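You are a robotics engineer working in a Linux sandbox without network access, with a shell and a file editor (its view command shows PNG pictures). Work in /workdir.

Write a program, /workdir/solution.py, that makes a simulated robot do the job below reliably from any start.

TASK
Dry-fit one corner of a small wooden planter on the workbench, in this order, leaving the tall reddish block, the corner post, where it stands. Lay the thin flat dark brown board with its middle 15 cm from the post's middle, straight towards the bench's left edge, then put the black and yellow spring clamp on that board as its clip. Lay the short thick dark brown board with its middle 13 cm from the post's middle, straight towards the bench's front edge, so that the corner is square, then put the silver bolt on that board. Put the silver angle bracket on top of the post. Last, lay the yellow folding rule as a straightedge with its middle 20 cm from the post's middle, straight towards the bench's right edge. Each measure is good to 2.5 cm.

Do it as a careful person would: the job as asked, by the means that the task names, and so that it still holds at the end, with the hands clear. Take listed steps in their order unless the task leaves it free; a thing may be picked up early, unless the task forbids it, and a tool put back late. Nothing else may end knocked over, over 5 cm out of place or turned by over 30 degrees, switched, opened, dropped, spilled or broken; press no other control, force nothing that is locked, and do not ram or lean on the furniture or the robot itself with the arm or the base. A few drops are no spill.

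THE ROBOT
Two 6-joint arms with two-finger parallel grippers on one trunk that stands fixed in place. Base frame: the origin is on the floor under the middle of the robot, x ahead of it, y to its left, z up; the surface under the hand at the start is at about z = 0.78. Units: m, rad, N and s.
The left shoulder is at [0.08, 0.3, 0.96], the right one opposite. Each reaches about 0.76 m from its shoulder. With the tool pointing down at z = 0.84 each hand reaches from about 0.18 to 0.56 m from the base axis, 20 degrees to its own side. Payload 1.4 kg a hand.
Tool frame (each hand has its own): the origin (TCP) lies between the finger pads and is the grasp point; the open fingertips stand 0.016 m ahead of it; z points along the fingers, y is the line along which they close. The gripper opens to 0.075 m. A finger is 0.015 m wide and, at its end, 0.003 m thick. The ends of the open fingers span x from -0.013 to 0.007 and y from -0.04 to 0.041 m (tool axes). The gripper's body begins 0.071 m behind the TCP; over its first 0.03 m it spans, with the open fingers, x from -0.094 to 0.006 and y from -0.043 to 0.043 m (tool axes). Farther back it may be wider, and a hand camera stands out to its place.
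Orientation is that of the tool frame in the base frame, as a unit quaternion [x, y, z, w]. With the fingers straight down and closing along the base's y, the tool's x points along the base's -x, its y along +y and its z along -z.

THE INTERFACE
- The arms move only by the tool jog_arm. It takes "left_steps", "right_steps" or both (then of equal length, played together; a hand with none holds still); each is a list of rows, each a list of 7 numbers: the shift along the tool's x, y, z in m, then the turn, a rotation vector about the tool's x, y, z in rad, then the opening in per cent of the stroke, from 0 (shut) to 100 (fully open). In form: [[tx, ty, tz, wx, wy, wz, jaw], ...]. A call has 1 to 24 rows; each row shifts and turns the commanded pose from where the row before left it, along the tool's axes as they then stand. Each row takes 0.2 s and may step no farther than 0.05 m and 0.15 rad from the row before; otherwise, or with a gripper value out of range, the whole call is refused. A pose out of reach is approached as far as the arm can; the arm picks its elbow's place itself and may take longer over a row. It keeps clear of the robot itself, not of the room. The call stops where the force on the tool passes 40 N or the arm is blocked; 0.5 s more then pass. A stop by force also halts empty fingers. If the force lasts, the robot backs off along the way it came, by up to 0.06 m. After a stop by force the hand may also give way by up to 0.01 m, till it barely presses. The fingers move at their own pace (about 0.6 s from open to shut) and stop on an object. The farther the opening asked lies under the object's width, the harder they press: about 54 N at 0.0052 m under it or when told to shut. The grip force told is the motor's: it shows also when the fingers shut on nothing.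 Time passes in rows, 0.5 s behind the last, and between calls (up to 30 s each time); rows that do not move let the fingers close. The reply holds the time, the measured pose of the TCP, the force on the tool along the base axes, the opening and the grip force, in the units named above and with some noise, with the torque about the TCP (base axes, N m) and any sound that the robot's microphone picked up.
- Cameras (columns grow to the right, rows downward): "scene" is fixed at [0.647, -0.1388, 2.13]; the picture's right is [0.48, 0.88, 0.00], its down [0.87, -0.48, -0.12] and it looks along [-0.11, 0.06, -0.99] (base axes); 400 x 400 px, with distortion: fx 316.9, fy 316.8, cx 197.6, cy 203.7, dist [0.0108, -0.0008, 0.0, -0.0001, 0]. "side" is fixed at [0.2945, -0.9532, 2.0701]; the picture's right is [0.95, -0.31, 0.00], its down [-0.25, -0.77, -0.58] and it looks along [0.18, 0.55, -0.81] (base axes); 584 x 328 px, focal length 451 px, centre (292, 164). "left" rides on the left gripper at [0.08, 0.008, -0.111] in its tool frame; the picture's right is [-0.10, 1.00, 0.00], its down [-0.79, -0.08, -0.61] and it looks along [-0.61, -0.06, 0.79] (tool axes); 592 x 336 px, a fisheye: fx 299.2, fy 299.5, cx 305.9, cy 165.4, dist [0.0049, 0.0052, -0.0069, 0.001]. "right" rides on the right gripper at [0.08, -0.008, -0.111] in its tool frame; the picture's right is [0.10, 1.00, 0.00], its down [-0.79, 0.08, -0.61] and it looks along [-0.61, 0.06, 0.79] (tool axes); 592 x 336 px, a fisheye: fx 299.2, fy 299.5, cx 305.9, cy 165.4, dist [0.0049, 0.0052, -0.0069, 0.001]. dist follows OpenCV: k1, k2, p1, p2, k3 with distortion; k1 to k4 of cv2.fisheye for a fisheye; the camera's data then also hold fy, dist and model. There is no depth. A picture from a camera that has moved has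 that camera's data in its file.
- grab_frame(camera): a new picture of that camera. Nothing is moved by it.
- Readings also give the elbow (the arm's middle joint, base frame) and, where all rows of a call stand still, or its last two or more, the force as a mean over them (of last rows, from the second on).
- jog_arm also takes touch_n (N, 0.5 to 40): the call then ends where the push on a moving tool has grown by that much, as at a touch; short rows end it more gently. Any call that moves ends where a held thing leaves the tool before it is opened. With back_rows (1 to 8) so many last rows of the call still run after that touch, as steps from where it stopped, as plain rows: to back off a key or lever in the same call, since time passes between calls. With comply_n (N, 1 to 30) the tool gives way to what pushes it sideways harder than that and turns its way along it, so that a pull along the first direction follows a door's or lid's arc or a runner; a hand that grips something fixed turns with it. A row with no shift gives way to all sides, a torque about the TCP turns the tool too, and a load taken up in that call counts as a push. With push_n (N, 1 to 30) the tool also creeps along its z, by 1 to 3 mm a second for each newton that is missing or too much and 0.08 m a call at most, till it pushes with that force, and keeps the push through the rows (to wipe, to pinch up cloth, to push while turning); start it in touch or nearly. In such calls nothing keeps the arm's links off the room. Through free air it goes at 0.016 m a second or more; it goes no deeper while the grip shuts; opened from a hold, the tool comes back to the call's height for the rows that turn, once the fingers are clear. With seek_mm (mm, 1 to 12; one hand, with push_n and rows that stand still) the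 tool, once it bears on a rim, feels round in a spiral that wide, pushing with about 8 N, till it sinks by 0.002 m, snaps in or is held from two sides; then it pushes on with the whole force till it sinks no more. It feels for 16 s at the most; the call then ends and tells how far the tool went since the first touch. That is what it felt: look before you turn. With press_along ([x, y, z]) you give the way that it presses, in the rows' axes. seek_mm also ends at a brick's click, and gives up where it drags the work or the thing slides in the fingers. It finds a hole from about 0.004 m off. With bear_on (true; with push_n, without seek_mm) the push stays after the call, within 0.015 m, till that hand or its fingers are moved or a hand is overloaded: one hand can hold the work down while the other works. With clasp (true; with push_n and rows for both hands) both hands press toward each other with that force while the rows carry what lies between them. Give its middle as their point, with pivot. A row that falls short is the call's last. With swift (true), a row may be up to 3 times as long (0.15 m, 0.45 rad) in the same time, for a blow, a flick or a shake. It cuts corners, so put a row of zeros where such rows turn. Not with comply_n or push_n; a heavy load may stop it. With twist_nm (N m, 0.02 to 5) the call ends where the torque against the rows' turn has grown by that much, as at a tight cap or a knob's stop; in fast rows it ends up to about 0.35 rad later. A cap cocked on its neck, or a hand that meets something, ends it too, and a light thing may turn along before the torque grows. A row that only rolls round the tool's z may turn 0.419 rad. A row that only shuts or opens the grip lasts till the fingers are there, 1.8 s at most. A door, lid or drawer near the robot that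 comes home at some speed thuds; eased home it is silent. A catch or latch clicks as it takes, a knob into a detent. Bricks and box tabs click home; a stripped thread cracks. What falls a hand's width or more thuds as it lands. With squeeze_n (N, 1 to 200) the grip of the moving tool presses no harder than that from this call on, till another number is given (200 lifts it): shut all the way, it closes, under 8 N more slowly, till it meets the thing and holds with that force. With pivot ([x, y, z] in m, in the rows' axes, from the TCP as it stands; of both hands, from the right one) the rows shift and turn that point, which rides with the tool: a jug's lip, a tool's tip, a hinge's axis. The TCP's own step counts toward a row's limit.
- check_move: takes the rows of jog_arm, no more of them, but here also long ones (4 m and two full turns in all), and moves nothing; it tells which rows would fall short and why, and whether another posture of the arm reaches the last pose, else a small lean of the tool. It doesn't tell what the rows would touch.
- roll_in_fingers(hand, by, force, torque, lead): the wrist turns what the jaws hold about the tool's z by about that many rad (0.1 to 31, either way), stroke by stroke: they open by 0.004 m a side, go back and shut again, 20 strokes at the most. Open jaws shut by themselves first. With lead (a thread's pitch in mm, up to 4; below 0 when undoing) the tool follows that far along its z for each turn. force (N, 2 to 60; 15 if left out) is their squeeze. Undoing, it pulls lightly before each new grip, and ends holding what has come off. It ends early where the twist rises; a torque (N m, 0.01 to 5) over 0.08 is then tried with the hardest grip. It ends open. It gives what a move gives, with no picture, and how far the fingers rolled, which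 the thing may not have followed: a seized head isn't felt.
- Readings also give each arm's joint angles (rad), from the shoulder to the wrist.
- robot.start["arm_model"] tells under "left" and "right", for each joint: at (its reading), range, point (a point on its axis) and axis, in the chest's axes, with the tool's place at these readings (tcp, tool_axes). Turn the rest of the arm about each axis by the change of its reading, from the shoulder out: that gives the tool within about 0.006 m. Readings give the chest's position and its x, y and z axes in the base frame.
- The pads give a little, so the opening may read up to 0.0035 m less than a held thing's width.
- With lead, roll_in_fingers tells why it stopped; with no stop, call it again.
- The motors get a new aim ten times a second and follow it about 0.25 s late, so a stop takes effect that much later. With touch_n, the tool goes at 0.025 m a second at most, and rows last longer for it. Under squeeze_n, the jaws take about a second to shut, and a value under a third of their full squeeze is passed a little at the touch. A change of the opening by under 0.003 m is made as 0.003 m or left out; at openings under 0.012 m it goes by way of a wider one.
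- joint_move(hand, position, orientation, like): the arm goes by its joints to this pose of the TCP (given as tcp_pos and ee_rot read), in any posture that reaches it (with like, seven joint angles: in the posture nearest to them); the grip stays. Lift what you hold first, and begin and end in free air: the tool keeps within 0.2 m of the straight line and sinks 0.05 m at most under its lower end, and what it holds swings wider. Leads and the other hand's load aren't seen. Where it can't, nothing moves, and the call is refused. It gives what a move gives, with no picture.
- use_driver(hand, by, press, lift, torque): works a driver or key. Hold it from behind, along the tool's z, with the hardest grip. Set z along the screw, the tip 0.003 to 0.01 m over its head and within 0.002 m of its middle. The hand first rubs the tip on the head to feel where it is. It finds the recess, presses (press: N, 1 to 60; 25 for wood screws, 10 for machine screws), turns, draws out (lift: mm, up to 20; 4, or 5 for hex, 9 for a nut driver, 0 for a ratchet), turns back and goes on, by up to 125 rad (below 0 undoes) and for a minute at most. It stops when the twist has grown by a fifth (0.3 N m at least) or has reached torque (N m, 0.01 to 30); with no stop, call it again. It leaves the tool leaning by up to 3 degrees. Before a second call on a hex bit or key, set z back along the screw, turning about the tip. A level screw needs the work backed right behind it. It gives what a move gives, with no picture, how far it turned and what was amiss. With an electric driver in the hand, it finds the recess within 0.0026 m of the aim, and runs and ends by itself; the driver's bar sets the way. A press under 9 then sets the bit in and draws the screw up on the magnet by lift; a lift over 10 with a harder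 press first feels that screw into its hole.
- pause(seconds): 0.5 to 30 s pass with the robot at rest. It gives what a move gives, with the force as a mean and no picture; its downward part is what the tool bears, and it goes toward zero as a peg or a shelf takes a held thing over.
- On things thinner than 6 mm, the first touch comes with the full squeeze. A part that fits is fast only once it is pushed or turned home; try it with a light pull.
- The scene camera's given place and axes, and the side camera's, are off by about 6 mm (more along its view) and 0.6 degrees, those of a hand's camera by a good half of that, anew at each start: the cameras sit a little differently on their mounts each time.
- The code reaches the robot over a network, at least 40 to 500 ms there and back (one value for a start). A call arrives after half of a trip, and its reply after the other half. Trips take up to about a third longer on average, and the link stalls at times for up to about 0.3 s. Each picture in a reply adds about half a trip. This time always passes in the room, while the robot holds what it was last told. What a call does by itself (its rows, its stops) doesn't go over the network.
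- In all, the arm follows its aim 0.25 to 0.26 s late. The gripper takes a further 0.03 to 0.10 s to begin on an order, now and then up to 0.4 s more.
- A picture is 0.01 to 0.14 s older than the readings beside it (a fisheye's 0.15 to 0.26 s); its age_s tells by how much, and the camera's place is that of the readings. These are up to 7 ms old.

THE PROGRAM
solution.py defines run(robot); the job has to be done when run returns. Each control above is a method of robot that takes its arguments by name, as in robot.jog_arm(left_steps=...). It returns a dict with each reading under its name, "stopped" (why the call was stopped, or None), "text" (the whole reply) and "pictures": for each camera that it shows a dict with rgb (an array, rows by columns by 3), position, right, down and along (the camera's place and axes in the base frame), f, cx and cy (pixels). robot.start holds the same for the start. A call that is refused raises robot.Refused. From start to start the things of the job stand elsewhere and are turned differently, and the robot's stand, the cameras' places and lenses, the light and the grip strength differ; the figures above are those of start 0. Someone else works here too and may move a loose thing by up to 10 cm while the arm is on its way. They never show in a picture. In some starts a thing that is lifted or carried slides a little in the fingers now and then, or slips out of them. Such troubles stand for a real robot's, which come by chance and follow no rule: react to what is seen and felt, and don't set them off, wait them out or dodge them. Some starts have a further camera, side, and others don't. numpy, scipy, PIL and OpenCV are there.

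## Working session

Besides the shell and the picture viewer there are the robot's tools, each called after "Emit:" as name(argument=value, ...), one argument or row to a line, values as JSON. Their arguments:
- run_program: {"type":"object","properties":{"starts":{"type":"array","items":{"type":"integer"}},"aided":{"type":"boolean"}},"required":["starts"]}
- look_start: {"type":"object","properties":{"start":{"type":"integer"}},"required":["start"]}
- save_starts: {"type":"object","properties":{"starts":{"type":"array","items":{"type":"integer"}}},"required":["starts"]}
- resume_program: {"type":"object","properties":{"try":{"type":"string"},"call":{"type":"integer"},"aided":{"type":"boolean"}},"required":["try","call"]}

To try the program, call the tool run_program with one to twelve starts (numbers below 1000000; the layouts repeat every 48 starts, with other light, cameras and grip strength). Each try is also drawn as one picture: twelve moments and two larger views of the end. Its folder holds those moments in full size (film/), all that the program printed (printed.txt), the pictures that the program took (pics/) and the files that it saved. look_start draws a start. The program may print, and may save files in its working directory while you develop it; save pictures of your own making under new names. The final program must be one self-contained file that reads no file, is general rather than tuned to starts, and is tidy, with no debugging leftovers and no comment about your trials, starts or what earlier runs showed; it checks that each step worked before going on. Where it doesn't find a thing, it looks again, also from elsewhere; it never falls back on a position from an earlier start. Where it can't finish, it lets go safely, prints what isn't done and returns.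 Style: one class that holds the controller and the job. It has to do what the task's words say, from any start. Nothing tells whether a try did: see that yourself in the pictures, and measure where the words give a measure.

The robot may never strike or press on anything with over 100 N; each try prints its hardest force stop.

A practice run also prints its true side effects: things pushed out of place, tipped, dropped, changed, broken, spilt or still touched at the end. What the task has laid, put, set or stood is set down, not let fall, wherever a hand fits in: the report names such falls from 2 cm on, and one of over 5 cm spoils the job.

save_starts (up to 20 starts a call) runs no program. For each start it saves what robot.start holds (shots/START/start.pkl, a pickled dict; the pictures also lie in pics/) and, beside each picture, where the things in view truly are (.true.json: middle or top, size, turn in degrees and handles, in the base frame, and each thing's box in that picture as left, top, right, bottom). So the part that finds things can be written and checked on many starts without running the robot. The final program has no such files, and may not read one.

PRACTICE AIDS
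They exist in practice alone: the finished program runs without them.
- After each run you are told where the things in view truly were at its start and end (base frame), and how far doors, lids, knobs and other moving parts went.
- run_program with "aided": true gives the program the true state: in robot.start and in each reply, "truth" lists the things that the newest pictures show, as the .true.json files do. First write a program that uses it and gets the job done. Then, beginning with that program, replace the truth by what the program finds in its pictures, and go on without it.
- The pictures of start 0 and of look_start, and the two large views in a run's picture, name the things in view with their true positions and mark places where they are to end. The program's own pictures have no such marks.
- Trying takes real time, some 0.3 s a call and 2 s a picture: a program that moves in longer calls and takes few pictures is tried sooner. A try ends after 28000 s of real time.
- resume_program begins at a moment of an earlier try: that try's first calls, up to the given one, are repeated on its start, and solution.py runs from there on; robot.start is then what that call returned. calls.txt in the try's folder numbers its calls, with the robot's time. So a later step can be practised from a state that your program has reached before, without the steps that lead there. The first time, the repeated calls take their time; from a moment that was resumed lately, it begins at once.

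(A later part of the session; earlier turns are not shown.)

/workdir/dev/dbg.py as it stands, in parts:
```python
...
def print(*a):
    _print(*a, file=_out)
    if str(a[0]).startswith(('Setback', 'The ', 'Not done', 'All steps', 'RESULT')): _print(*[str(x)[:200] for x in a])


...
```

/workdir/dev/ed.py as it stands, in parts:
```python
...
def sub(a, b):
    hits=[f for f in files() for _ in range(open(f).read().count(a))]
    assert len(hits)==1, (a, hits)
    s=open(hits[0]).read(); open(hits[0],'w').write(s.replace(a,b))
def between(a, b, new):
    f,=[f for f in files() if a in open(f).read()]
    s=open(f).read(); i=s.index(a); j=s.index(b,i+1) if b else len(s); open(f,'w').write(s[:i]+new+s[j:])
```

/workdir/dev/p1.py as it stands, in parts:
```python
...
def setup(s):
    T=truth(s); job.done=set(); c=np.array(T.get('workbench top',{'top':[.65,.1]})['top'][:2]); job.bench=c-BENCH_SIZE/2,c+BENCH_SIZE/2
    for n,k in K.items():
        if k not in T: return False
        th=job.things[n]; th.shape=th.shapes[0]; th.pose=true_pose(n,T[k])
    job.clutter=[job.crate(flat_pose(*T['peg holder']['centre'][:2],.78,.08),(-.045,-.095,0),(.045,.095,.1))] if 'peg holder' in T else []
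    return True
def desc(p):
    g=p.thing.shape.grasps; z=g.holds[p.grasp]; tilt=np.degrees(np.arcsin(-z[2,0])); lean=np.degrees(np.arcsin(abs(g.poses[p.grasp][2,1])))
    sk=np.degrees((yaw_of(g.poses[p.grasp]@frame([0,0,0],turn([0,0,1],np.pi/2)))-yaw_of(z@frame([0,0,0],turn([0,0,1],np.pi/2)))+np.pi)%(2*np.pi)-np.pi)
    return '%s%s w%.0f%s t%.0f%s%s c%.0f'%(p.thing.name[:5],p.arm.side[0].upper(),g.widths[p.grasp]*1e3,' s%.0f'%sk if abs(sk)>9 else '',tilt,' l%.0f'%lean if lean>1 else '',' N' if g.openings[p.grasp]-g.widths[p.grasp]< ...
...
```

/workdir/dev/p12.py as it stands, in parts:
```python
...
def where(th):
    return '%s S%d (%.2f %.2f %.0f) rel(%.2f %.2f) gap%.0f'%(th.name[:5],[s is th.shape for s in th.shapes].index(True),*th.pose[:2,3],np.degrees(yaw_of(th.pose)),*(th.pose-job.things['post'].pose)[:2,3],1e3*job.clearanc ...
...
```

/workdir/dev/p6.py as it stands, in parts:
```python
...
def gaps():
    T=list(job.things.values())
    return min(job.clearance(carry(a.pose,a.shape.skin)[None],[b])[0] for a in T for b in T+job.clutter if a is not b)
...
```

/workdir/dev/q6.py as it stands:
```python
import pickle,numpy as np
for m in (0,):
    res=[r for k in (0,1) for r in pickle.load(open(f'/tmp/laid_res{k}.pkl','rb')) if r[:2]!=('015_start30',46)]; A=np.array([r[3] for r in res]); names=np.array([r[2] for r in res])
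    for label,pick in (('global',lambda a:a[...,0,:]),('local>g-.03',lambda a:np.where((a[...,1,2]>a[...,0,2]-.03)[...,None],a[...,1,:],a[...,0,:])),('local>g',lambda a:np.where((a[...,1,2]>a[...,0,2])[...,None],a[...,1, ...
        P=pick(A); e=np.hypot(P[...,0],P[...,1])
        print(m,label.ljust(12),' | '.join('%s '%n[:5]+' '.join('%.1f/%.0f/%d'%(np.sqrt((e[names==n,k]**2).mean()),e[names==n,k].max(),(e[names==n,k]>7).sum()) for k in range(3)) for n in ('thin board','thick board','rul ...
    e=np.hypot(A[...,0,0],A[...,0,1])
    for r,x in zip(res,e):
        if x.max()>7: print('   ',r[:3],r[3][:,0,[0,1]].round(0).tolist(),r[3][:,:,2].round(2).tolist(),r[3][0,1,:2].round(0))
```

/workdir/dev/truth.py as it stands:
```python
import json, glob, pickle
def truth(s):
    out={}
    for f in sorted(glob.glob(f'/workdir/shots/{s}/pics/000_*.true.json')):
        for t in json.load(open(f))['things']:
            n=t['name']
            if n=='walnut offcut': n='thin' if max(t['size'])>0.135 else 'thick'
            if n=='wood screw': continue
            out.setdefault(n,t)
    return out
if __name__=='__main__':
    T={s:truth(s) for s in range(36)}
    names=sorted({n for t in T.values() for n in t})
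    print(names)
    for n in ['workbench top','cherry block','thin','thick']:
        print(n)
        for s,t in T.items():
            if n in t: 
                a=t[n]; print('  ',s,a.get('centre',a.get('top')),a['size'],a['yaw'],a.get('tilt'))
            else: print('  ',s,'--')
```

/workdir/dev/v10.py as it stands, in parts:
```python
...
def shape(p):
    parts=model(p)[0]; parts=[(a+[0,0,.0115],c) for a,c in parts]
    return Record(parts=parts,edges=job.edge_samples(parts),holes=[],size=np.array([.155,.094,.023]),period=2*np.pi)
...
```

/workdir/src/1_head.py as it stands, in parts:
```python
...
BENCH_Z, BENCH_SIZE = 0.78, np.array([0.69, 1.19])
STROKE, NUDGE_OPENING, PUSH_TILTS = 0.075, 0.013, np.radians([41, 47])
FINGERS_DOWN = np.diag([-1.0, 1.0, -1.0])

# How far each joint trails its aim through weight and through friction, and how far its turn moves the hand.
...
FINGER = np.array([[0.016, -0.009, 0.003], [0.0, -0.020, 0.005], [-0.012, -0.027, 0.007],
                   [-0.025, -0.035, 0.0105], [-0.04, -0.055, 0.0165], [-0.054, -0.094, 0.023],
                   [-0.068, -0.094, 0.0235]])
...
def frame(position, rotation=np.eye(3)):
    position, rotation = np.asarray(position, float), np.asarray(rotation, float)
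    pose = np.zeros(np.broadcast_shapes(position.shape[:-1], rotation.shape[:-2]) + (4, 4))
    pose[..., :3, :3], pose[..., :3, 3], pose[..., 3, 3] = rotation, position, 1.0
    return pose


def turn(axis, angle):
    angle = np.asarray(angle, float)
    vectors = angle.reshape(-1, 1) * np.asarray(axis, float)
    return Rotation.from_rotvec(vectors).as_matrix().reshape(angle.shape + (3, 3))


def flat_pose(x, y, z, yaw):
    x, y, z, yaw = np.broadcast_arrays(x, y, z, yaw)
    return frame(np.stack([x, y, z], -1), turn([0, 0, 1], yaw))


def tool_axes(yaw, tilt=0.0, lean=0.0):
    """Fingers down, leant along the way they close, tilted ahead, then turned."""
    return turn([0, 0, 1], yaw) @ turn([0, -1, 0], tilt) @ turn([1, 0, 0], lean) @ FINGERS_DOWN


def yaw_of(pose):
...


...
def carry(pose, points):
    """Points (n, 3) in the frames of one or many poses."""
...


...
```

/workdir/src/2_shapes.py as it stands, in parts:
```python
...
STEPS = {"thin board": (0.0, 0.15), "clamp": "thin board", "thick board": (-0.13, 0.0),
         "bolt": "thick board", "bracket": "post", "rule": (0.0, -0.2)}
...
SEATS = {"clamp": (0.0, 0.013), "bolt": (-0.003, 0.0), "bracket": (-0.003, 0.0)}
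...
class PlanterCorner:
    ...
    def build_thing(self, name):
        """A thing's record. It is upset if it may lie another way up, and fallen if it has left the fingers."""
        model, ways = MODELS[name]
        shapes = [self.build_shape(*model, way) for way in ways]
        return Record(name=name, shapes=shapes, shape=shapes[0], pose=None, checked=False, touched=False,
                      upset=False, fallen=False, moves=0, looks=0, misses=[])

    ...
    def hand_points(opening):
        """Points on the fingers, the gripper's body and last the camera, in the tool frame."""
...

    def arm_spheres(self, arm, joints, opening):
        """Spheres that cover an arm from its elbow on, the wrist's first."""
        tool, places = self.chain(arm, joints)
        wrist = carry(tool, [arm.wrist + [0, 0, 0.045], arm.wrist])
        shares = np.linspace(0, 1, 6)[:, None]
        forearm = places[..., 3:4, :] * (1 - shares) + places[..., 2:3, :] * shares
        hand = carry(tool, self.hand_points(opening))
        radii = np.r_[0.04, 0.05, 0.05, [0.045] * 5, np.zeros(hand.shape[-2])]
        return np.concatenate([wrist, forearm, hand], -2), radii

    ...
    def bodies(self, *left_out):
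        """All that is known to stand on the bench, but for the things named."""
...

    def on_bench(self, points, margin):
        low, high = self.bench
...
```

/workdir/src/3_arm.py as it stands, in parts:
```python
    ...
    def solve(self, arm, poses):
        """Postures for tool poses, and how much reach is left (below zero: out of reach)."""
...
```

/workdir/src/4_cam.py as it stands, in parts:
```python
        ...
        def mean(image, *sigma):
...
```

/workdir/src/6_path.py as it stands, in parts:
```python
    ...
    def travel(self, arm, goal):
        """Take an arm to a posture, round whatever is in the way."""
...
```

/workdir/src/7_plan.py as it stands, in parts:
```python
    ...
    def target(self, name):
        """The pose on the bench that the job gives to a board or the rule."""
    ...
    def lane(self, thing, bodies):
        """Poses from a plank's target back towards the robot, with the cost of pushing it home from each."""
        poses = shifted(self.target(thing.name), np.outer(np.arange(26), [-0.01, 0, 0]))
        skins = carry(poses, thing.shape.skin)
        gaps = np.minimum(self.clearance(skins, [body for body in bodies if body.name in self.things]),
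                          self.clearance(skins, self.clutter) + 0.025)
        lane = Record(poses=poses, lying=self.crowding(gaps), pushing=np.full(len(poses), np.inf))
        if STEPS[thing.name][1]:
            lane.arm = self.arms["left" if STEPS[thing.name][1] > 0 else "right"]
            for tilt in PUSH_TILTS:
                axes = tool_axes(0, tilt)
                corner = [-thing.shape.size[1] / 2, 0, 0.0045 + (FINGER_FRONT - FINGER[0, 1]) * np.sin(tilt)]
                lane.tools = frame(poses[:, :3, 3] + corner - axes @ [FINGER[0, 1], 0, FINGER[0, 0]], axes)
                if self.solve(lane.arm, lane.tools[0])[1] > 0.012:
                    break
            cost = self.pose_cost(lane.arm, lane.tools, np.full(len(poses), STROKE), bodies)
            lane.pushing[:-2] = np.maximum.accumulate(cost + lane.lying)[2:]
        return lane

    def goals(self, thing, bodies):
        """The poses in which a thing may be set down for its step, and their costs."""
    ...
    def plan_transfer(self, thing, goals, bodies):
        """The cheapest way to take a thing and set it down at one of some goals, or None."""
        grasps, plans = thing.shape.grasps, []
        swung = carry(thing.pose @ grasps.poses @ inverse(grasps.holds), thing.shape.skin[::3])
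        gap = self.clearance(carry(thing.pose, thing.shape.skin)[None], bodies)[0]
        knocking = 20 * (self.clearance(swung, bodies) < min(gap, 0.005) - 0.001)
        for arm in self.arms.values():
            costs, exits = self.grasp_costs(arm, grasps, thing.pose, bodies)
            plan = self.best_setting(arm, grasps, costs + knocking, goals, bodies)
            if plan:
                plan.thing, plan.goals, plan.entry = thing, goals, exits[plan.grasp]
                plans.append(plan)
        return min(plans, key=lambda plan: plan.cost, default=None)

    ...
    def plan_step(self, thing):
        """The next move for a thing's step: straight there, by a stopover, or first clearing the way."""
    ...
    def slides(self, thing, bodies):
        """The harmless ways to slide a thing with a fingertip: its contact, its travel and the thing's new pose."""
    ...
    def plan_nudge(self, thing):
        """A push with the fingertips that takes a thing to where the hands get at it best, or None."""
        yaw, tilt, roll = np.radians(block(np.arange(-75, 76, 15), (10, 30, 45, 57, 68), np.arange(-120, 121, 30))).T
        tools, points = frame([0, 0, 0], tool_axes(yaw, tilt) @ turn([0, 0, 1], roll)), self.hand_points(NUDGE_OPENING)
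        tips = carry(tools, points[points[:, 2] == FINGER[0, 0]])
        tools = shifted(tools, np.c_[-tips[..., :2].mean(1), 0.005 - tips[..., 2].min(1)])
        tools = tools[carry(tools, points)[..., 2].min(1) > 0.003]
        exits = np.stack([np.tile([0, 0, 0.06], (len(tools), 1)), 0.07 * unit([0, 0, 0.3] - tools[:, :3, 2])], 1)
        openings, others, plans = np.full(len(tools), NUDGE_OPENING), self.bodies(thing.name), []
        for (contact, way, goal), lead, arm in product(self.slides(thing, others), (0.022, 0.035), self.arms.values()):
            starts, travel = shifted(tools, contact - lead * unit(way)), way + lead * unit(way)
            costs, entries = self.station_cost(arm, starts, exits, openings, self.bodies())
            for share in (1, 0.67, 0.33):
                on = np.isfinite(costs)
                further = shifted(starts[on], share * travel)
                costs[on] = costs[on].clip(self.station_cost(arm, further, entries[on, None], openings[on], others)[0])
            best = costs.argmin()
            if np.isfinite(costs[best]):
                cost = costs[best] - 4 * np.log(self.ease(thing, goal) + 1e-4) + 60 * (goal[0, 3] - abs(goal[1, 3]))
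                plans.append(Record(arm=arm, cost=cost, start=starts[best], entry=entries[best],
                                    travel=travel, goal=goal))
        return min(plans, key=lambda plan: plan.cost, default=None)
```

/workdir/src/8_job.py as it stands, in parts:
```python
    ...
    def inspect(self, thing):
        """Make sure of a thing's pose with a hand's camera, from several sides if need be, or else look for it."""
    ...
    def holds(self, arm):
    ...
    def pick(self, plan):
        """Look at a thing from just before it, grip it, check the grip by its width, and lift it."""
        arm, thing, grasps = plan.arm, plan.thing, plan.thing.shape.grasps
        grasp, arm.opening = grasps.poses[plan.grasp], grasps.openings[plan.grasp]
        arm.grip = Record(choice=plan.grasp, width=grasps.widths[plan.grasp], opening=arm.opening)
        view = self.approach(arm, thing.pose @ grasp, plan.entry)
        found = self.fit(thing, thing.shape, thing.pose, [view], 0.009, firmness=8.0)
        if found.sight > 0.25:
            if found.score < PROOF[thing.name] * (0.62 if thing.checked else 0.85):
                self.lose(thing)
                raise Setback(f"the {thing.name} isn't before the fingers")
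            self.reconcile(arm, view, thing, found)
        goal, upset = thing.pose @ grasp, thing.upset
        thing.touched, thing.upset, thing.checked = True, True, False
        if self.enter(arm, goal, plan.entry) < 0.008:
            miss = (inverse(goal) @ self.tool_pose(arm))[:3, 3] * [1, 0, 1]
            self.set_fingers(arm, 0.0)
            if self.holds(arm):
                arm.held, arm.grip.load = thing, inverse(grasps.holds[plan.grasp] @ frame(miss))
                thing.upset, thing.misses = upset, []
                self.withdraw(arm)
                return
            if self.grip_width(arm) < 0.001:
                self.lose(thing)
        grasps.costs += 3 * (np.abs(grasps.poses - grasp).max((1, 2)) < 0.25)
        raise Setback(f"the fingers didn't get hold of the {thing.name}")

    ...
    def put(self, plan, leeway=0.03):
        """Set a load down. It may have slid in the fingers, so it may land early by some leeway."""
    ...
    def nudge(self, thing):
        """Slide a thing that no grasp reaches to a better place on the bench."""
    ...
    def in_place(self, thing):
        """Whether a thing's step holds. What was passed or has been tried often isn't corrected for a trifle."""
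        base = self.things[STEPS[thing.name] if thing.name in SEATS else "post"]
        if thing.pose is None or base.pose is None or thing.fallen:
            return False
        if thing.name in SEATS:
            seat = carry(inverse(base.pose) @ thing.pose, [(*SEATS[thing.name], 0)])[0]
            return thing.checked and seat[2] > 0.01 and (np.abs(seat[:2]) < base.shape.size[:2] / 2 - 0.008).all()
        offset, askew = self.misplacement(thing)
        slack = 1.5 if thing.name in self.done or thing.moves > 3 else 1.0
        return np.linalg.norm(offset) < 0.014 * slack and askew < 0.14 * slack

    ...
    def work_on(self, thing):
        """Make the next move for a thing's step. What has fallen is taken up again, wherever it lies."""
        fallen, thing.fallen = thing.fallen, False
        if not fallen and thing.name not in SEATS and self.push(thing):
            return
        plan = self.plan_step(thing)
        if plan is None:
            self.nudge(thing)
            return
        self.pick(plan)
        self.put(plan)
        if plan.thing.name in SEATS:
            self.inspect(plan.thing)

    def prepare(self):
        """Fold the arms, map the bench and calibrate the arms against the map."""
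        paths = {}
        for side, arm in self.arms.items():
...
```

```bash
cd /workdir; cat > /tmp/edit.py <<'E'
from ed import *
sub('''STROKE, NUDGE_OPENING, PUSH_TILTS = 0.075, 0.013, np.radians([41, 47])
FINGERS_DOWN = np.diag([-1.0, 1.0, -1.0])
''','''STROKE, NUDGE_OPENING = 0.075, 0.013
FINGERS_DOWN = np.diag([-1.0, 1.0, -1.0])

# The open hand's tilt and roll for pushing a plank: with both fingertips or, farthest out, with the lower one.
PUSHES = np.radians([(41, 0), (47, 0), (60, 90)])
''')
between('''            for tilt in PUSH_TILTS:
''','''                if self.solve(lane.arm, lane.tools[0])[1] > 0.012:''','''            for tilt, roll in PUSHES:
                axes = tool_axes(0, tilt) @ turn([0, 0, 1], roll * lane.arm.sign)
                tips = self.fingertips(STROKE) @ axes.T
                tips = tips[tips[:, 2] < tips[:, 2].min() + 0.02]
                corner = [tips[:, 0].max() + thing.shape.size[1] / 2, tips[:, 1].mean(), tips[:, 2].min() - 0.0045]
                lane.tools = frame(poses[:, :3, 3] - corner, axes)
''')
sub('''    def arm_spheres(self''','''    def fingertips(self, opening):
        points = self.hand_points(opening)
        return points[points[:, 2] == FINGER[0, 0]]

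    def arm_spheres(self''')
sub('''        tools, points = frame([0, 0, 0], tool_axes(yaw, tilt) @ turn([0, 0, 1], roll)), self.hand_points(NUDGE_OPENING)
        tips = carry(tools, points[points[:, 2] == FINGER[0, 0]])
''','''        tools = frame([0, 0, 0], tool_axes(yaw, tilt) @ turn([0, 0, 1], roll))
        tips = carry(tools, self.fingertips(NUDGE_OPENING))
''')
sub('tools = tools[carry(tools, points)[..., 2].min(1) > 0.003]','tools = tools[carry(tools, self.hand_points(NUDGE_OPENING))[..., 2].min(1) > 0.003]')
E
cat dev/ed.py; PYTHONPATH=dev python /tmp/edit.py; grep -n "def lane" -A24 src/7_plan.py; cd dev; cat > q8.py <<'E'
from p1 import *
setup(38)
for n in ('thin board','thick board'): job.things[n].pose=job.target(n); job.done.add(n)
job.things['clamp'].pose=flat_pose(.741,.275,.80,0); job.things['bolt'].pose=flat_pose(.611,.125,.82,0); job.done|={'clamp','bolt','bracket'}
job.things['bracket'].pose=flat_pose(.741,.125,.91,0)
th=job.things['rule']
import numpy as np
for tilt in (54,60,65):
  for roll in (90,-90):
    PUSHES[2]=np.radians([tilt,roll])
    lane=job.lane(th,job.bodies('rule')); q,r=job.solve(lane.arm,lane.tools)
    print(tilt,roll,'reach',(r[[0,5,10,20]]*1e3).round(0),'push',lane.pushing[[0,5,10,20]].round(1),q[0].round(2),q[20].round(2), 'low',carry(lane.tools[0],job.hand_points(STROKE))[:,2].min().round(4), np.sort(carry(lane.tools[0],job.hand_points(STROKE))[:,2])[:14].round(3)-.78)
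E
OMP_NUM_THREADS=1 python q8.py
```

```text
import glob
def files(): return sorted(glob.glob('/workdir/src/[0-9]_*.py'))
def sub(a, b):
    hits=[f for f in files() for _ in range(open(f).read().count(a))]
    assert len(hits)==1, (a, hits)
    s=open(hits[0]).read(); open(hits[0],'w').write(s.replace(a,b))
def between(a, b, new):
    f,=[f for f in files() if a in open(f).read()]
    s=open(f).read(); i=s.index(a); j=s.index(b,i+1) if b else len(s); open(f,'w').write(s[:i]+new+s[j:])
52:    def lane(self, thing, bodies):
53-        """Poses from a plank's target back towards the robot, with the cost of pushing it home from each."""
54-        poses = shifted(self.target(thing.name), np.outer(np.arange(26), [-0.01, 0, 0]))
55-        skins = carry(poses, thing.shape.skin)
56-        gaps = np.minimum(self.clearance(skins, [body for body in bodies if body.name in self.things]),
57-                          self.clearance(skins, self.clutter) + 0.025)
58-        lane = Record(poses=poses, lying=self.crowding(gaps), pushing=np.full(len(poses), np.inf))
59-        if STEPS[thing.name][1]:
60-            lane.arm = self.arms["left" if STEPS[thing.name][1] > 0 else "right"]
61-            for tilt, roll in PUSHES:
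62-                axes = tool_axes(0, tilt) @ turn([0, 0, 1], roll * lane.arm.sign)
63-                tips = self.fingertips(STROKE) @ axes.T
64-                tips = tips[tips[:, 2] < tips[:, 2].min() + 0.02]
65-                corner = [tips[:, 0].max() + thing.shape.size[1] / 2, tips[:, 1].mean(), tips[:, 2].min() - 0.0045]
66-                lane.tools = frame(poses[:, :3, 3] - corner, axes)
67-                if self.solve(lane.arm, lane.tools[0])[1] > 0.012:
68-                    break
69-            cost = self.pose_cost(lane.arm, lane.tools, np.full(len(poses), STROKE), bodies)
70-            lane.pushing[:-2] = np.maximum.accumulate(cost + lane.lying)[2:]
71-        return lane
72-
73-    def goals(self, thing, bodies):
74-        """The poses in which a thing may be set down for its step, and their costs."""
75-        base = self.things.get(STEPS[thing.name])
76-        if base is None:
54 90 reach [-15.  29.  72.  91.] push [inf inf inf inf] [ 0.45  1.55  0.24  0.46  1.93 -1.29] [ 0.66  0.76  1.82 -0.27  2.09 -1.15] low 0.7845 [0.004 0.004 0.007 0.007 0.008 0.008 0.008 0.012 0.012 0.012 0.012 0.012
 0.012 0.016]
54 -90 reach [18. 28. 25. 19.] push [1.8 1.8 1.8 1.8] [0.32 1.29 0.77 0.16 1.83 1.76] [ 0.48  0.65  2.07 -0.46  1.96  1.87] low 0.7845 [0.004 0.004 0.007 0.007 0.008 0.008 0.008 0.012 0.012 0.012 0.012 0.012
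 0.012 0.016]
60 90 reach [ 2. 46. 79. 87.] push [inf inf inf inf] [ 0.46  1.51  0.4   0.23  1.97 -1.33] [ 0.68  0.78  1.9  -0.47  2.14 -1.19] low 0.7845 [0.004 0.005 0.007 0.007 0.008 0.008 0.008 0.011 0.011 0.011 0.011 0.011
 0.011 0.015]
60 -90 reach [32. 30. 28. 22.] push [1.3 1.3 1.3 1.6] [ 0.33  1.23  0.99 -0.1   1.86  1.74] [ 0.5   0.68  2.15 -0.67  2.    1.84] low 0.7845 [0.004 0.005 0.007 0.007 0.008 0.008 0.008 0.011 0.011 0.011 0.011 0.011
 0.011 0.015]
65 90 reach [14. 57. 75. 83.] push [2.1 2.1 2.1 2.1] [ 0.47  1.4   0.7  -0.05  2.   -1.36] [ 0.69  0.81  1.96 -0.65  2.19 -1.23] low 0.7845 [0.005 0.005 0.007 0.007 0.007 0.007 0.007 0.009 0.009 0.009 0.011 0.011
 0.011 0.013]
65 -90 reach [34. 33. 31. 25.] push [1.3 1.3 1.3 1.5] [ 0.34  1.21  1.11 -0.29  1.87  1.72] [ 0.51  0.72  2.2  -0.86  2.03  1.81] low 0.7845 [0.005 0.005 0.007 0.007 0.007 0.007 0.007 0.009 0.009 0.009 0.011 0.011
 0.011 0.013]
```

```bash
cd /workdir; cat > /tmp/edit.py <<'E'
from ed import *
sub('(60, 90)])','(60, -90)])')
sub('''        """A thing's record. It is upset if it may lie another way up, and fallen if it has left the fingers."""''',
'''        """A thing's record. It is upset if it may lie another way up, fallen if it has left the fingers,
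        and stuck if no way was found to carry it."""''')
sub('upset=False, fallen=False, moves=0','upset=False, fallen=False, stuck=False, moves=0')
sub('thing.upset, thing.misses = upset, []','thing.upset, thing.stuck, thing.misses = upset, False, []')
sub('''        slack = 1.5 if thing.name in self.done or thing.moves > 3 else 1.0
''','''        slack = 1.7 if thing.stuck else 1.5 if thing.name in self.done or thing.moves > 3 else 1.0
''')
sub('''        """Whether a thing's step holds. What was passed or has been tried often isn't corrected for a trifle."""''',
'''        """Whether a thing's step holds. What was passed or is hard to correct isn't moved again for a trifle."""''')
sub('''        plan = self.plan_step(thing)
        if plan is None:
            self.nudge(thing)
            return
        self.pick(plan)
        self.put(plan)
        if plan.thing.name in SEATS:
            self.inspect(plan.thing)
''','''        plan = self.plan_step(thing)
        if plan:
            self.pick(plan)
            self.put(plan)
            if plan.thing.name in SEATS:
                self.inspect(plan.thing)
        elif thing.stuck:
            self.nudge(thing)
        else:
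            thing.stuck = True
            self.inspect(thing)
''')
between('''            best = costs.argmin()
            if np.isfinite(costs[best]):
                cost = costs[best] - 4''','''        return min(plans, key=lambda plan: plan.cost, default=None)''','''            best = costs.argmin()
            if np.isfinite(costs[best]):
                ease, outward = self.ease(thing, goal), np.diff([x - abs(y) for x, y in (thing.pose[:2, 3], goal[:2, 3])])
                if ease or outward < 0:
                    plans.append(Record(arm=arm, start=starts[best], entry=entries[best], travel=travel, goal=goal,
                                        cost=costs[best] - 4 * np.log(ease + 1e-4) + 60 * outward[0]))
''')
E
PYTHONPATH=dev python /tmp/edit.py; sed -n '/def plan_nudge/,$p' src/7_plan.py
```

```text
    def plan_nudge(self, thing):
        """A push with the fingertips that takes a thing to where the hands get at it best, or None."""
        yaw, tilt, roll = np.radians(block(np.arange(-75, 76, 15), (10, 30, 45, 57, 68), np.arange(-120, 121, 30))).T
        tools = frame([0, 0, 0], tool_axes(yaw, tilt) @ turn([0, 0, 1], roll))
        tips = carry(tools, self.fingertips(NUDGE_OPENING))
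        tools = shifted(tools, np.c_[-tips[..., :2].mean(1), 0.005 - tips[..., 2].min(1)])
        tools = tools[carry(tools, self.hand_points(NUDGE_OPENING))[..., 2].min(1) > 0.003]
        exits = np.stack([np.tile([0, 0, 0.06], (len(tools), 1)), 0.07 * unit([0, 0, 0.3] - tools[:, :3, 2])], 1)
        openings, others, plans = np.full(len(tools), NUDGE_OPENING), self.bodies(thing.name), []
        for (contact, way, goal), lead, arm in product(self.slides(thing, others), (0.022, 0.035), self.arms.values()):
            starts, travel = shifted(tools, contact - lead * unit(way)), way + lead * unit(way)
            costs, entries = self.station_cost(arm, starts, exits, openings, self.bodies())
            for share in (1, 0.67, 0.33):
                on = np.isfinite(costs)
                further = shifted(starts[on], share * travel)
                costs[on] = costs[on].clip(self.station_cost(arm, further, entries[on, None], openings[on], others)[0])
            best = costs.argmin()
            if np.isfinite(costs[best]):
                ease, outward = self.ease(thing, goal), np.diff([x - abs(y) for x, y in (thing.pose[:2, 3], goal[:2, 3])])
                if ease or outward < 0:
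                    plans.append(Record(arm=arm, start=starts[best], entry=entries[best], travel=travel, goal=goal,
                                        cost=costs[best] - 4 * np.log(ease + 1e-4) + 60 * outward[0]))
        return min(plans, key=lambda plan: plan.cost, default=None)
```

```bash
cd /workdir; cat > /tmp/edit.py <<'E'
from ed import *
between('''            if np.isfinite(costs[best]):
                ease, outward''','''        return min(plans, key=lambda plan: plan.cost, default=None)''','''            if np.isinf(costs[best]):
                continue
            ease, outward = self.ease(thing, goal), (goal - thing.pose)[0, 3] - abs(goal[1, 3]) + abs(thing.pose[1, 3])
            if ease or outward < 0:
                plans.append(Record(arm=arm, start=starts[best], entry=entries[best], travel=travel, goal=goal,
                                    cost=costs[best] - 4 * np.log(ease + 1e-4) + 60 * outward))
''')
E
PYTHONPATH=dev python /tmp/edit.py; awk 'length>120' src/*; cd dev; cat > q9.py <<'E'
# planner with nudges on synthetic far layouts
from p1 import *
from p6 import gaps
def make(seed):
    rng=np.random.default_rng(seed)
    while True:
        s=rng.choice([38,38,8,33,14,16,1,0,12,9,6,32])
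        if not setup(s): continue
        far=rng.uniform(0,.75-job.things['post'].pose[0,3]) if s!=38 else 0
        for n,th in job.things.items():
            d=rng.uniform(-.025,.025,2)*(1 if n not in SEATS else 1.6)+[far*(n in('post','bracket','bolt')),0]
            if n=='post': d[0]=min(d[0],.755-th.pose[0,3])
            if n in SEATS: d[0]=min(d[0],{'bracket':.76,'bolt':.72,'clamp':.62}[n]-th.pose[0,3])
            th.pose=flat_pose(*(th.pose[:2,3]+d),.78,rng.uniform(-3.2,3.2) if n in SEATS else yaw_of(th.pose))
        if gaps()>.012 and all(job.on_bench(t.pose[:3,3],.012) for t in job.things.values()): return s
def play():
    line=''
    for n in STEPS:
        th=job.things[n]
        for k in range(8):
            p=job.plan_step(th)
            if p is None:
                q=None if job.ease(th,th.pose) else job.plan_nudge(th)
                if q is None: return line+' | FAIL '+n+' at %.2f %.2f %.0f ease %.1f'%(*th.pose[:2,3],np.degrees(yaw_of(th.pose)),job.ease(th,th.pose))
                th.pose=q.goal; line+=' | NUDGE'; continue
            p.thing.pose=p.goal if p.goal[2,2]>.999 else flat_pose(*p.goal[:2,3],.91,yaw_of(p.goal)); line+=' | '+desc(p)+(' TIP' if p.goal[2,2]<.999 else '')
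            if p.thing is th and (p.goal[2,3]>.79 or (not isinstance(STEPS[n],str) and len(p.goals.poses)==26)):
                if p.goal[2,3]<.79:
                    d=job.target(n)[0,3]-p.goal[0,3]
                    if d>.02: line+=' push%.0f'%(d*100)
                    th.pose=job.target(n)
                break
            line+=' ASIDE'
        else: return line+' | FAIL loop '+n
        job.done.add(n)
    return line
if __name__=='__main__':
    if sys.argv[1]=='s':
        for s in map(int,sys.argv[2:]): setup(s); print(s,play(),flush=True)
    else:
      for seed in range(int(sys.argv[1]),int(sys.argv[2])):
        s=make(seed); head='%d(%d) post %.3f %.2f:'%(seed,s,*job.things['post'].pose[:2,3]); print(head,play(),flush=True)
E
export OMP_NUM_THREADS=1; python q9.py s 38 8; (timeout 500 python q9.py 0 50 > /tmp/f0.txt & timeout 500 python q9.py 50 100 > /tmp/f1.txt; wait); cat /tmp/f0.txt /tmp/f1.txt | wc -l;  cat /tmp/f0.txt /tmp/f1.txt | grep -c NUDGE; cat /tmp/f0.txt /tmp/f1.txt | grep FAIL | cut -c1-260
```

```text
38  | clampL w16 t12 c6 ASIDE | thin L w60 t-0 c8 push20 | clampL w57 t48 c4 | thickR w50 t24 c4 ASIDE | thickL w50 t36 c2 | boltL w58 t42 c7 | NUDGE | brackL w3 s-42 t60 l4 c18 | ruleR w17 t18 c10 push23
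8  | clampL w57 t36 c5 ASIDE | thin L w60 t-6 c8 push16 | clampL w16 t42 c4 | thickR w50 t12 c4 ASIDE | thickL w50 t42 c2 | boltR w10 t36 c4 | brackR w3 t60 c11 | ruleR w17 t-0 c7 push17
101
12
10(9) post 0.613 0.04:  | clampL w57 t36 c4 ASIDE | thin L w60 t12 c8 push10 | clampL w57 t36 c3 | thickR w50 t6 c3 ASIDE | thickL w50 t30 c1 | boltR w10 s-17 t48 c6 | NUDGE | NUDGE | NUDGE | FAIL bracket at 0.69 -0.04 -93 ease 0.0
14(9) post 0.755 0.06:  | FAIL thin board at 0.47 0.09 -90 ease 448.9
27(38) post 0.732 0.15:  | clampL w57 t12 c4 ASIDE | thin L w60 t-0 c8 push19 | clampL w57 t48 c6 | thickR w50 t24 c4 ASIDE | thickL w50 t30 c2 | boltL w10 t42 c5 | NUDGE | NUDGE | NUDGE | FAIL bracket at 0.85 -0.21 -69 ease 0.0
35(38) post 0.755 0.10:  | clampL w57 t12 c5 ASIDE | thin L w60 t-0 c8 push21 | clampL w57 t48 c5 | thickR w50 t18 c4 ASIDE | thickL w50 t36 c2 | boltL w58 t42 c7 | NUDGE | NUDGE | FAIL bracket at 0.78 -0.10 152 ease 0.0
59(9) post 0.704 0.04:  | clampL w57 t30 c4 ASIDE | thin L w60 t-0 c8 push16 | clampL w57 t48 c4 | thickR w50 t6 c4 ASIDE | thickL w50 t36 c2 | boltR w10 s34 t48 c9 | FAIL bracket at 0.76 -0.07 -146 ease 0.0
84(8) post 0.755 -0.00:  | FAIL thin board at 0.45 0.17 -90 ease 551.5
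```

```bash
cd /workdir/dev; cat > q10.py <<'E'
from q9 import *
for seed in (14,84):
    make(seed); th=job.things['thin board']
    for bodies in (job.bodies('thin board'),[job.things['post']]+job.clutter):
        lane=job.lane(th,bodies); q,r=job.solve(lane.arm,lane.tools)
        print(seed,'tool z',lane.tools[0][:3,2].round(2),'reach',(r[[0,5,10,20]]*1e3).round(0),'lying',lane.lying[::3].round(1),'push',lane.pushing[::3].round(1))
    print({n:t.pose[:2,3].round(2).tolist() for n,t in job.things.items()},[c.pose[:2,3] for c in job.clutter])
E
OMP_NUM_THREADS=1 python q10.py; cat p13.py p14.py | head -60
```

```text
14 tool z [ 0.73  0.   -0.68] reach [ 26.  75. 124.  89.] lying [5.5 inf inf inf inf inf inf inf inf] push [inf inf inf inf inf inf inf inf inf]
14 tool z [ 0.73  0.   -0.68] reach [ 26.  75. 124.  89.] lying [5.5 8.  8.  0.4 0.1 0.1 0.1 0.1 0.1] push [inf inf inf inf inf inf inf inf inf]
{'thin board': [0.47, 0.09], 'post': [0.76, 0.06], 'thick board': [0.43, -0.18], 'rule': [0.45, -0.45], 'clamp': [0.62, 0.18], 'bracket': [0.76, -0.08], 'bolt': [0.72, -0.26]} [array([0.733, 0.37 ])]
84 tool z [ 0.87  0.   -0.5 ] reach [38. 37. 36. 32.] lying [0.6 0.6 0.6 0.3 0.1 0.4 inf inf inf] push [inf inf inf inf inf inf inf inf inf]
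84 tool z [ 0.87  0.   -0.5 ] reach [38. 37. 36. 32.] lying [0.6 0.6 0.6 0.3 0.1 0.1 0.1 0.1 0.1] push [inf inf inf inf inf inf inf inf inf]
{'thin board': [0.45, 0.17], 'post': [0.76, -0.0], 'thick board': [0.51, -0.13], 'rule': [0.45, -0.36], 'clamp': [0.56, 0.01], 'bracket': [0.74, -0.23], 'bolt': [0.59, -0.24]} [array([0.7  , 0.342])]
from p12 import *
for seed in map(int,sys.argv[1:]):
    th=fallen(seed); line='%d %s'%(seed,where(th)); rng=np.random.default_rng(seed)
    if job.plan_step(th): print(line,"GRASP"); continue
    for k in range(5):
        t0=time.time(); p=job.plan_nudge(th)
        if p is None: line+=' NO NUDGE'; break
        line+=' | %s %.0fcm dir%.0f turn%.0f c%.0f %.0fs'%(p.arm.side[0],np.linalg.norm(p.travel)*100,np.degrees(np.arctan2(p.travel[1],p.travel[0])),np.degrees(change_between(th.pose,p.goal)[5]),p.cost,time.time()-t0)
        for _ in range(50):
            th.pose=displaced(p.goal,np.r_[rng.normal(0,.008,2),0,0,0,rng.normal(0,.4 if th.name in SEATS else .1)])
            if job.clearance(carry(th.pose,th.shape.skin)[None],job.bodies(th.name))[0]>.001: break
        if job.plan_step(th): line+=' OK'; break
    else: line+=' STUCK'
    print(line,flush=True)
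import p6
from p6 import *
from p12 import where
def rescue(th,line):
    rng=np.random.default_rng(0)
    for k in range(5):
        if job.plan_step(th): return line+' OK '+desc(job.plan_step(th))
        t0=time.time(); p=job.plan_nudge(th)
        if p is None: return line+' NO NUDGE'
        line+=' | %s %.0fcm dir%.0f turn%.0f c%.0f %.0fs'%(p.arm.side[0],np.linalg.norm(p.travel)*100,np.degrees(np.arctan2(p.travel[1],p.travel[0])),np.degrees(change_between(th.pose,p.goal)[5]),p.cost,time.time()-t0)
        th.pose=p.goal
    return line+' STUCK'
for seed in map(int,sys.argv[1:]):
    make(seed); r=play()
    if 'FAIL' not in r: print(seed,'plays',r[-60:]); continue
    th=job.things[job.next_step()]; print(rescue(th,'%d %s'%(seed,where(th))),flush=True)
setup(20)
for n in list(STEPS)[:4]:
    job.things[n].pose=job.target(n) if n not in SEATS else shifted(job.things[STEPS[n]].pose,[0,0,job.things[STEPS[n]].shape.size[2]])@flat_pose(0,0,0,np.pi/2*(n=='clamp')); job.done.add(n)
th=job.things['bracket']; th.shape=th.shapes[4]; th.pose=flat_pose(.694,-.042,.78,np.radians(-56)); print(rescue(th,where(th)))
```

```bash
cd /workdir/dev; cat p12.py; cat /tmp/f0.txt /tmp/f1.txt | grep -E "NUDGE|FAIL br" | cut -c1-30,130-330
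```

```text
# planner on fallen things: random pose round the place where it was to go
from p1 import *
def fallen(seed):
    rng=np.random.default_rng(seed)
    while not setup(rng.integers(36)): pass
    name=['bracket','bracket','bracket','bolt','clamp','rule','thick board','thin board'][seed%8]
    for t in job.things.values(): t.touched=t.upset=False
    for n in STEPS:
        th=job.things[n]
        if n==name: break
        th.pose=job.target(n) if n not in SEATS else shifted(job.things[STEPS[n]].pose,[0,0,job.things[STEPS[n]].shape.size[2]])@flat_pose(0,0,0,np.pi/2*(n=='clamp'))@frame([*np.negative(SEATS[n]),0])
        job.done.add(n)
    # things not yet done that overlap placed ones are taken away
    for n in list(STEPS)[list(STEPS).index(name)+1:]:
        o=job.things[n]
        if job.clearance(carry(o.pose,o.shape.skin)[None],[job.things[d] for d in job.done])[0]<.01: o.pose=None
    goal=job.target(name) if name not in SEATS else job.things[STEPS[name]].pose
    a,b=th.pose[:2,3].copy(),goal[:2,3]
    for _ in range(500):
        th.shape=th.shapes[rng.integers(len(th.shapes))]
        xy=a+rng.uniform()*(b-a)+rng.normal(0,.07 if name=='bracket' else .035,2)
        th.pose=flat_pose(*xy,.78,rng.uniform(-3.2,3.2) if name in SEATS else yaw_of(goal)+rng.normal(0,.4))
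        if job.clearance(carry(th.pose,th.shape.skin)[None],job.bodies(name))[0]>.001 and job.on_bench(th.pose[:3,3],.02): return th
def where(th):
    return '%s S%d (%.2f %.2f %.0f) rel(%.2f %.2f) gap%.0f'%(th.name[:5],[s is th.shape for s in th.shapes].index(True),*th.pose[:2,3],np.degrees(yaw_of(th.pose)),*(th.pose-job.things['post'].pose)[:2,3],1e3*job.clearance(carry(th.pose,th.shape.skin)[None],job.bodies(th.name))[0])
if __name__=='__main__':
    for seed in range(int(sys.argv[1]),int(sys.argv[2])):
        th=fallen(seed)
        if th is None: continue
        t0=time.time(); w=where(th); p=job.plan_step(th)
        print(seed,w,desc(p) if p else 'FAIL','%.0fs'%(time.time()-t0),flush=True)
3(9) post 0.597 0.06:  | clamp w50 t30 c1 | boltR w58 t42 c6 | NUDGE | NUDGE | brackR w3 s59 t60 l4 c19 | ruleR w17 t-6 c6 push5
10(9) post 0.613 0.04:  | clamL w50 t30 c1 | boltR w10 s-17 t48 c6 | NUDGE | NUDGE | NUDGE | FAIL bracket at 0.69 -0.04 -93 ease 0.0
27(38) post 0.732 0.15:  | clackL w50 t30 c2 | boltL w10 t42 c5 | NUDGE | NUDGE | NUDGE | FAIL bracket at 0.85 -0.21 -69 ease 0.0
31(6) post 0.729 -0.03:  | thi7 t18 l8 c4 ASIDE | boltR w10 s-52 t48 c18 | NUDGE | brackR w3 s42 t60 l4 c18 TIP | ruleR w17 t6 c7 push18
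35(38) post 0.755 0.10:  | clackL w50 t36 c2 | boltL w58 t42 c7 | NUDGE | NUDGE | FAIL bracket at 0.78 -0.10 152 ease 0.0
42(9) post 0.713 0.08:  | clamL w50 t36 c2 | boltR w10 s-34 t48 c10 | NUDGE | brackR w3 s-34 t60 c20 TIP | ruleR w17 t-6 c8 push17
48(6) post 0.722 -0.05:  | thi t48 c5 | NUDGE | brackR w3 s17 t60 c12 | ruleR w17 t-0 l9 c10 push19
50(9) post 0.708 0.07:  | clamkL w50 t36 c2 | boltR w10 t48 c4 | NUDGE | brackR w40 t54 c13 ASIDE | brackL w3 t60 c7 | ruleR w17 t-6 c8 push16
55(9) post 0.618 0.04:  | clam w50 t30 c1 | boltR w58 t42 c6 | NUDGE | brackR w3 t60 c8 | ruleR w17 t-0 c6 push7
59(9) post 0.704 0.04:  | clamL w50 t36 c2 | boltR w10 s34 t48 c9 | FAIL bracket at 0.76 -0.07 -146 ease 0.0
72(6) post 0.595 -0.04:  | clakL w50 t30 c2 | NUDGE | boltR w10 s17 t48 c11 | brackR w3 t48 c9 | ruleR w17 t-0 c7 push6
73(9) post 0.615 0.04:  | clamL w50 t30 c1 | boltR w10 s34 t48 c10 | NUDGE | brackR w3 t60 l4 c11 | ruleR w17 t-0 c6 push7
74(8) post 0.734 0.01:  | clamL w50 t42 c2 | boltR w10 t36 c7 | NUDGE | brackR w3 s-17 t60 c14 TIP | ruleR w17 t-0 c8 push19
```

```bash
cd /workdir/dev; cat > q11.py <<'E'
from q9 import *
from p12 import where
import pickle
for seed in map(int,sys.argv[1:]):
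    make(seed); rec=[]
    on=job.plan_nudge
    def pn(th):
        q=on(th); print('  ',seed,where(th),'->',q and (q.arm.side,q.travel.round(2)[:2],q.goal[:2,3].round(2),round(np.degrees(yaw_of(q.goal))),round(job.ease(th,q.goal),2),round(q.cost)))
        if not rec: rec.append(1); print('     ease by yaw',[round(job.ease(th,flat_pose(*th.pose[:3,3],np.radians(y))),1) for y in range(0,360,30)], 'slides',len(list(job.slides(th,job.bodies(th.name)))),'with ease',sum(job.ease(th,g)>0 for _,_,g in job.slides(th,job.bodies(th.name))))
        return q
    job.plan_nudge=pn; r=play(); job.plan_nudge=on; print(seed,r[-60:])
E
OMP_NUM_THREADS=1 python q11.py 3 10 27 35 59 | sed 's/np.float64//g'
```

```text
   3 brack S0 (0.76 -0.08 167) rel(0.16 -0.13) gap60 -> ('right', array([-0.03,  0.08]), array([ 0.72, -0.04]), -152, (0.0), 39)
     ease by yaw [(2.0), (1.3), (2.8), (1.2), (0.0), (0.0), (0.0), (0.0), (0.0), (0.0), (0.0), (2.8)] slides 79 with ease 21
   3 brack S0 (0.72 -0.04 -152) rel(0.13 -0.10) gap60 -> ('right', array([-0.04,  0.04]), array([ 0.7 , -0.04]), -115, (0.27), 13)
3  | NUDGE | brackR w3 s59 t60 l4 c19 | ruleR w17 t-6 c6 push5
   10 brack S0 (0.76 -0.07 159) rel(0.15 -0.11) gap60 -> ('right', array([-0.02,  0.06]), array([ 0.74, -0.05]), -164, (0.0), 42)
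     ease by yaw [(1.6), (0.7), (2.3), (0.0), (0.0), (0.0), (0.0), (0.0), (0.0), (0.0), (0.0), (2.1)] slides 76 with ease 21
   10 brack S0 (0.74 -0.05 -164) rel(0.13 -0.10) gap60 -> ('right', array([-0.04,  0.04]), array([ 0.71, -0.04]), -137, (0.0), 43)
   10 brack S0 (0.71 -0.04 -137) rel(0.10 -0.09) gap44 -> ('right', array([-0.04,  0.04]), array([ 0.69, -0.04]), -93, (0.0), 42)
   10 brack S0 (0.69 -0.04 -93) rel(0.08 -0.08) gap20 -> None
10 GE | NUDGE | NUDGE | FAIL bracket at 0.69 -0.04 -93 ease 0.0
   27 brack S0 (0.76 -0.01 -73) rel(0.03 -0.16) gap60 -> ('right', array([ 0.04, -0.11]), array([ 0.78, -0.1 ]), -97, (0.0), 36)
     ease by yaw [(0.1), (0.0), (0.0), (0.0), (0.0), (0.0), (0.0), (0.0), (0.0), (0.0), (0.0), (0.0)] slides 77 with ease 22
   27 brack S0 (0.78 -0.10 -97) rel(0.05 -0.24) gap60 -> ('right', array([ 0.04, -0.11]), array([ 0.82, -0.18]), -85, (0.0), 36)
   27 brack S0 (0.82 -0.18 -85) rel(0.09 -0.32) gap60 -> ('right', array([ 0.02, -0.06]), array([ 0.85, -0.21]), -69, (0.0), 39)
   27 brack S0 (0.85 -0.21 -69) rel(0.11 -0.35) gap60 -> None
27 GE | NUDGE | NUDGE | FAIL bracket at 0.85 -0.21 -69 ease 0.0
   35 brack S0 (0.76 -0.06 177) rel(0.01 -0.16) gap60 -> ('right', array([ 0.02, -0.06]), array([ 0.77, -0.07]), 126, (0.0), 42)
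     ease by yaw [(0.4), (0.6), (1.1), (0.0), (0.0), (0.0), (0.0), (0.0), (0.0), (0.0), (0.0), (0.8)] slides 77 with ease 15
   35 brack S0 (0.77 -0.07 126) rel(0.01 -0.18) gap60 -> ('right', array([ 0.05, -0.05]), array([ 0.78, -0.1 ]), 152, (0.0), 41)
   35 brack S0 (0.78 -0.10 152) rel(0.03 -0.21) gap60 -> None
35 c7 | NUDGE | NUDGE | FAIL bracket at 0.78 -0.10 152 ease 0.0
   59 brack S0 (0.76 -0.07 -146) rel(0.06 -0.11) gap42 -> None
     ease by yaw [(1.4), (0.8), (2.4), (0.0), (0.0), (0.0), (0.0), (0.0), (0.0), (0.0), (0.0), (1.5)] slides 80 with ease 20
59 tR w10 s34 t48 c9 | FAIL bracket at 0.76 -0.07 -146 ease 0.0
```

```bash
cd /workdir/dev; export OMP_NUM_THREADS=1; (timeout 280 python p12.py 0 120 > /tmp/g0.txt & timeout 280 python p12.py 120 240 > /tmp/g1.txt; wait); cat /tmp/g0.txt /tmp/g1.txt | wc -l; L=$(cat /tmp/g0.txt /tmp/g1.txt | grep FAIL | cut -d' ' -f1 | tr '\n' ' '); echo $L; echo $L > /tmp/fallen_fail.txt; timeout 280 python p13.py $L | cut -c1-200
```

```text
241
8 9 36 42 57 72 82 88 90 95 112 122 136 143 155 160 161 169 186 197 233 234
8 brack S1 (0.58 0.04 -112) rel(-0.04 -0.08) gap2 | r 6cm dir180 turn44 c-18 4s OK
9 brack S4 (0.65 -0.02 121) rel(0.10 -0.08) gap25 | r 11cm dir90 turn1 c35 4s NO NUDGE
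36 clamp S0 (0.62 0.16 -101) rel(0.07 0.16) gap8 | l 6cm dir-68 turn-0 c23 2s NO NUDGE
42 brack S3 (0.67 -0.04 -149) rel(0.10 -0.03) gap19 NO NUDGE
57 brack S3 (0.64 -0.03 -39) rel(0.11 0.03) gap23 NO NUDGE
72 brack S4 (0.67 -0.39 79) rel(0.08 -0.35) gap60 | r 9cm dir-135 turn1 c-17 7s OK
82 brack S4 (0.69 0.03 -34) rel(0.07 -0.10) gap10 | r 6cm dir45 turn1 c38 2s NO NUDGE
88 brack S3 (0.70 -0.11 171) rel(0.11 0.02) gap47 NO NUDGE
90 brack S2 (0.63 -0.00 177) rel(0.09 -0.00) gap16 | r 5cm dir45 turn22 c6 3s OK
95 thin  S1 (0.71 0.19 78) rel(0.05 0.15) gap16 | l 11cm dir68 turn-36 c2 2s OK
112 brack S4 (0.65 -0.04 -101) rel(0.08 -0.01) gap15 NO NUDGE
122 brack S4 (0.64 -0.12 118) rel(0.09 -0.09) gap22 | r 7cm dir68 turn-50 c2 4s OK
136 brack S3 (0.74 0.03 113) rel(0.11 0.02) gap55 NO NUDGE
143 thin  S0 (0.67 0.27 53) rel(-0.00 0.16) gap6 | l 6cm dir158 turn-23 c-10 2s OK
155 bolt S0 (0.54 -0.01 -55) rel(-0.06 -0.06) gap8 NO NUDGE
160 brack S3 (0.64 -0.04 -29) rel(0.11 0.02) gap31 | r 5cm dir112 turn-41 c17 3s OK
161 brack S2 (0.72 0.05 14) rel(0.09 0.04) gap12 NO NUDGE
169 brack S2 (0.72 0.05 -110) rel(0.11 0.02) gap52 NO NUDGE
186 brack S2 (0.74 0.06 40) rel(0.10 0.04) gap17 NO NUDGE
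197 rule S1 (0.68 -0.19 -74) rel(0.00 -0.29) gap60 | r 11cm dir-158 turn5 c-22 10s OK
233 brack S0 (0.71 0.02 -129) rel(0.14 0.03) gap60 NO NUDGE
234 brack S3 (0.80 0.02 43) rel(0.14 -0.03) gap57 NO NUDGE
```

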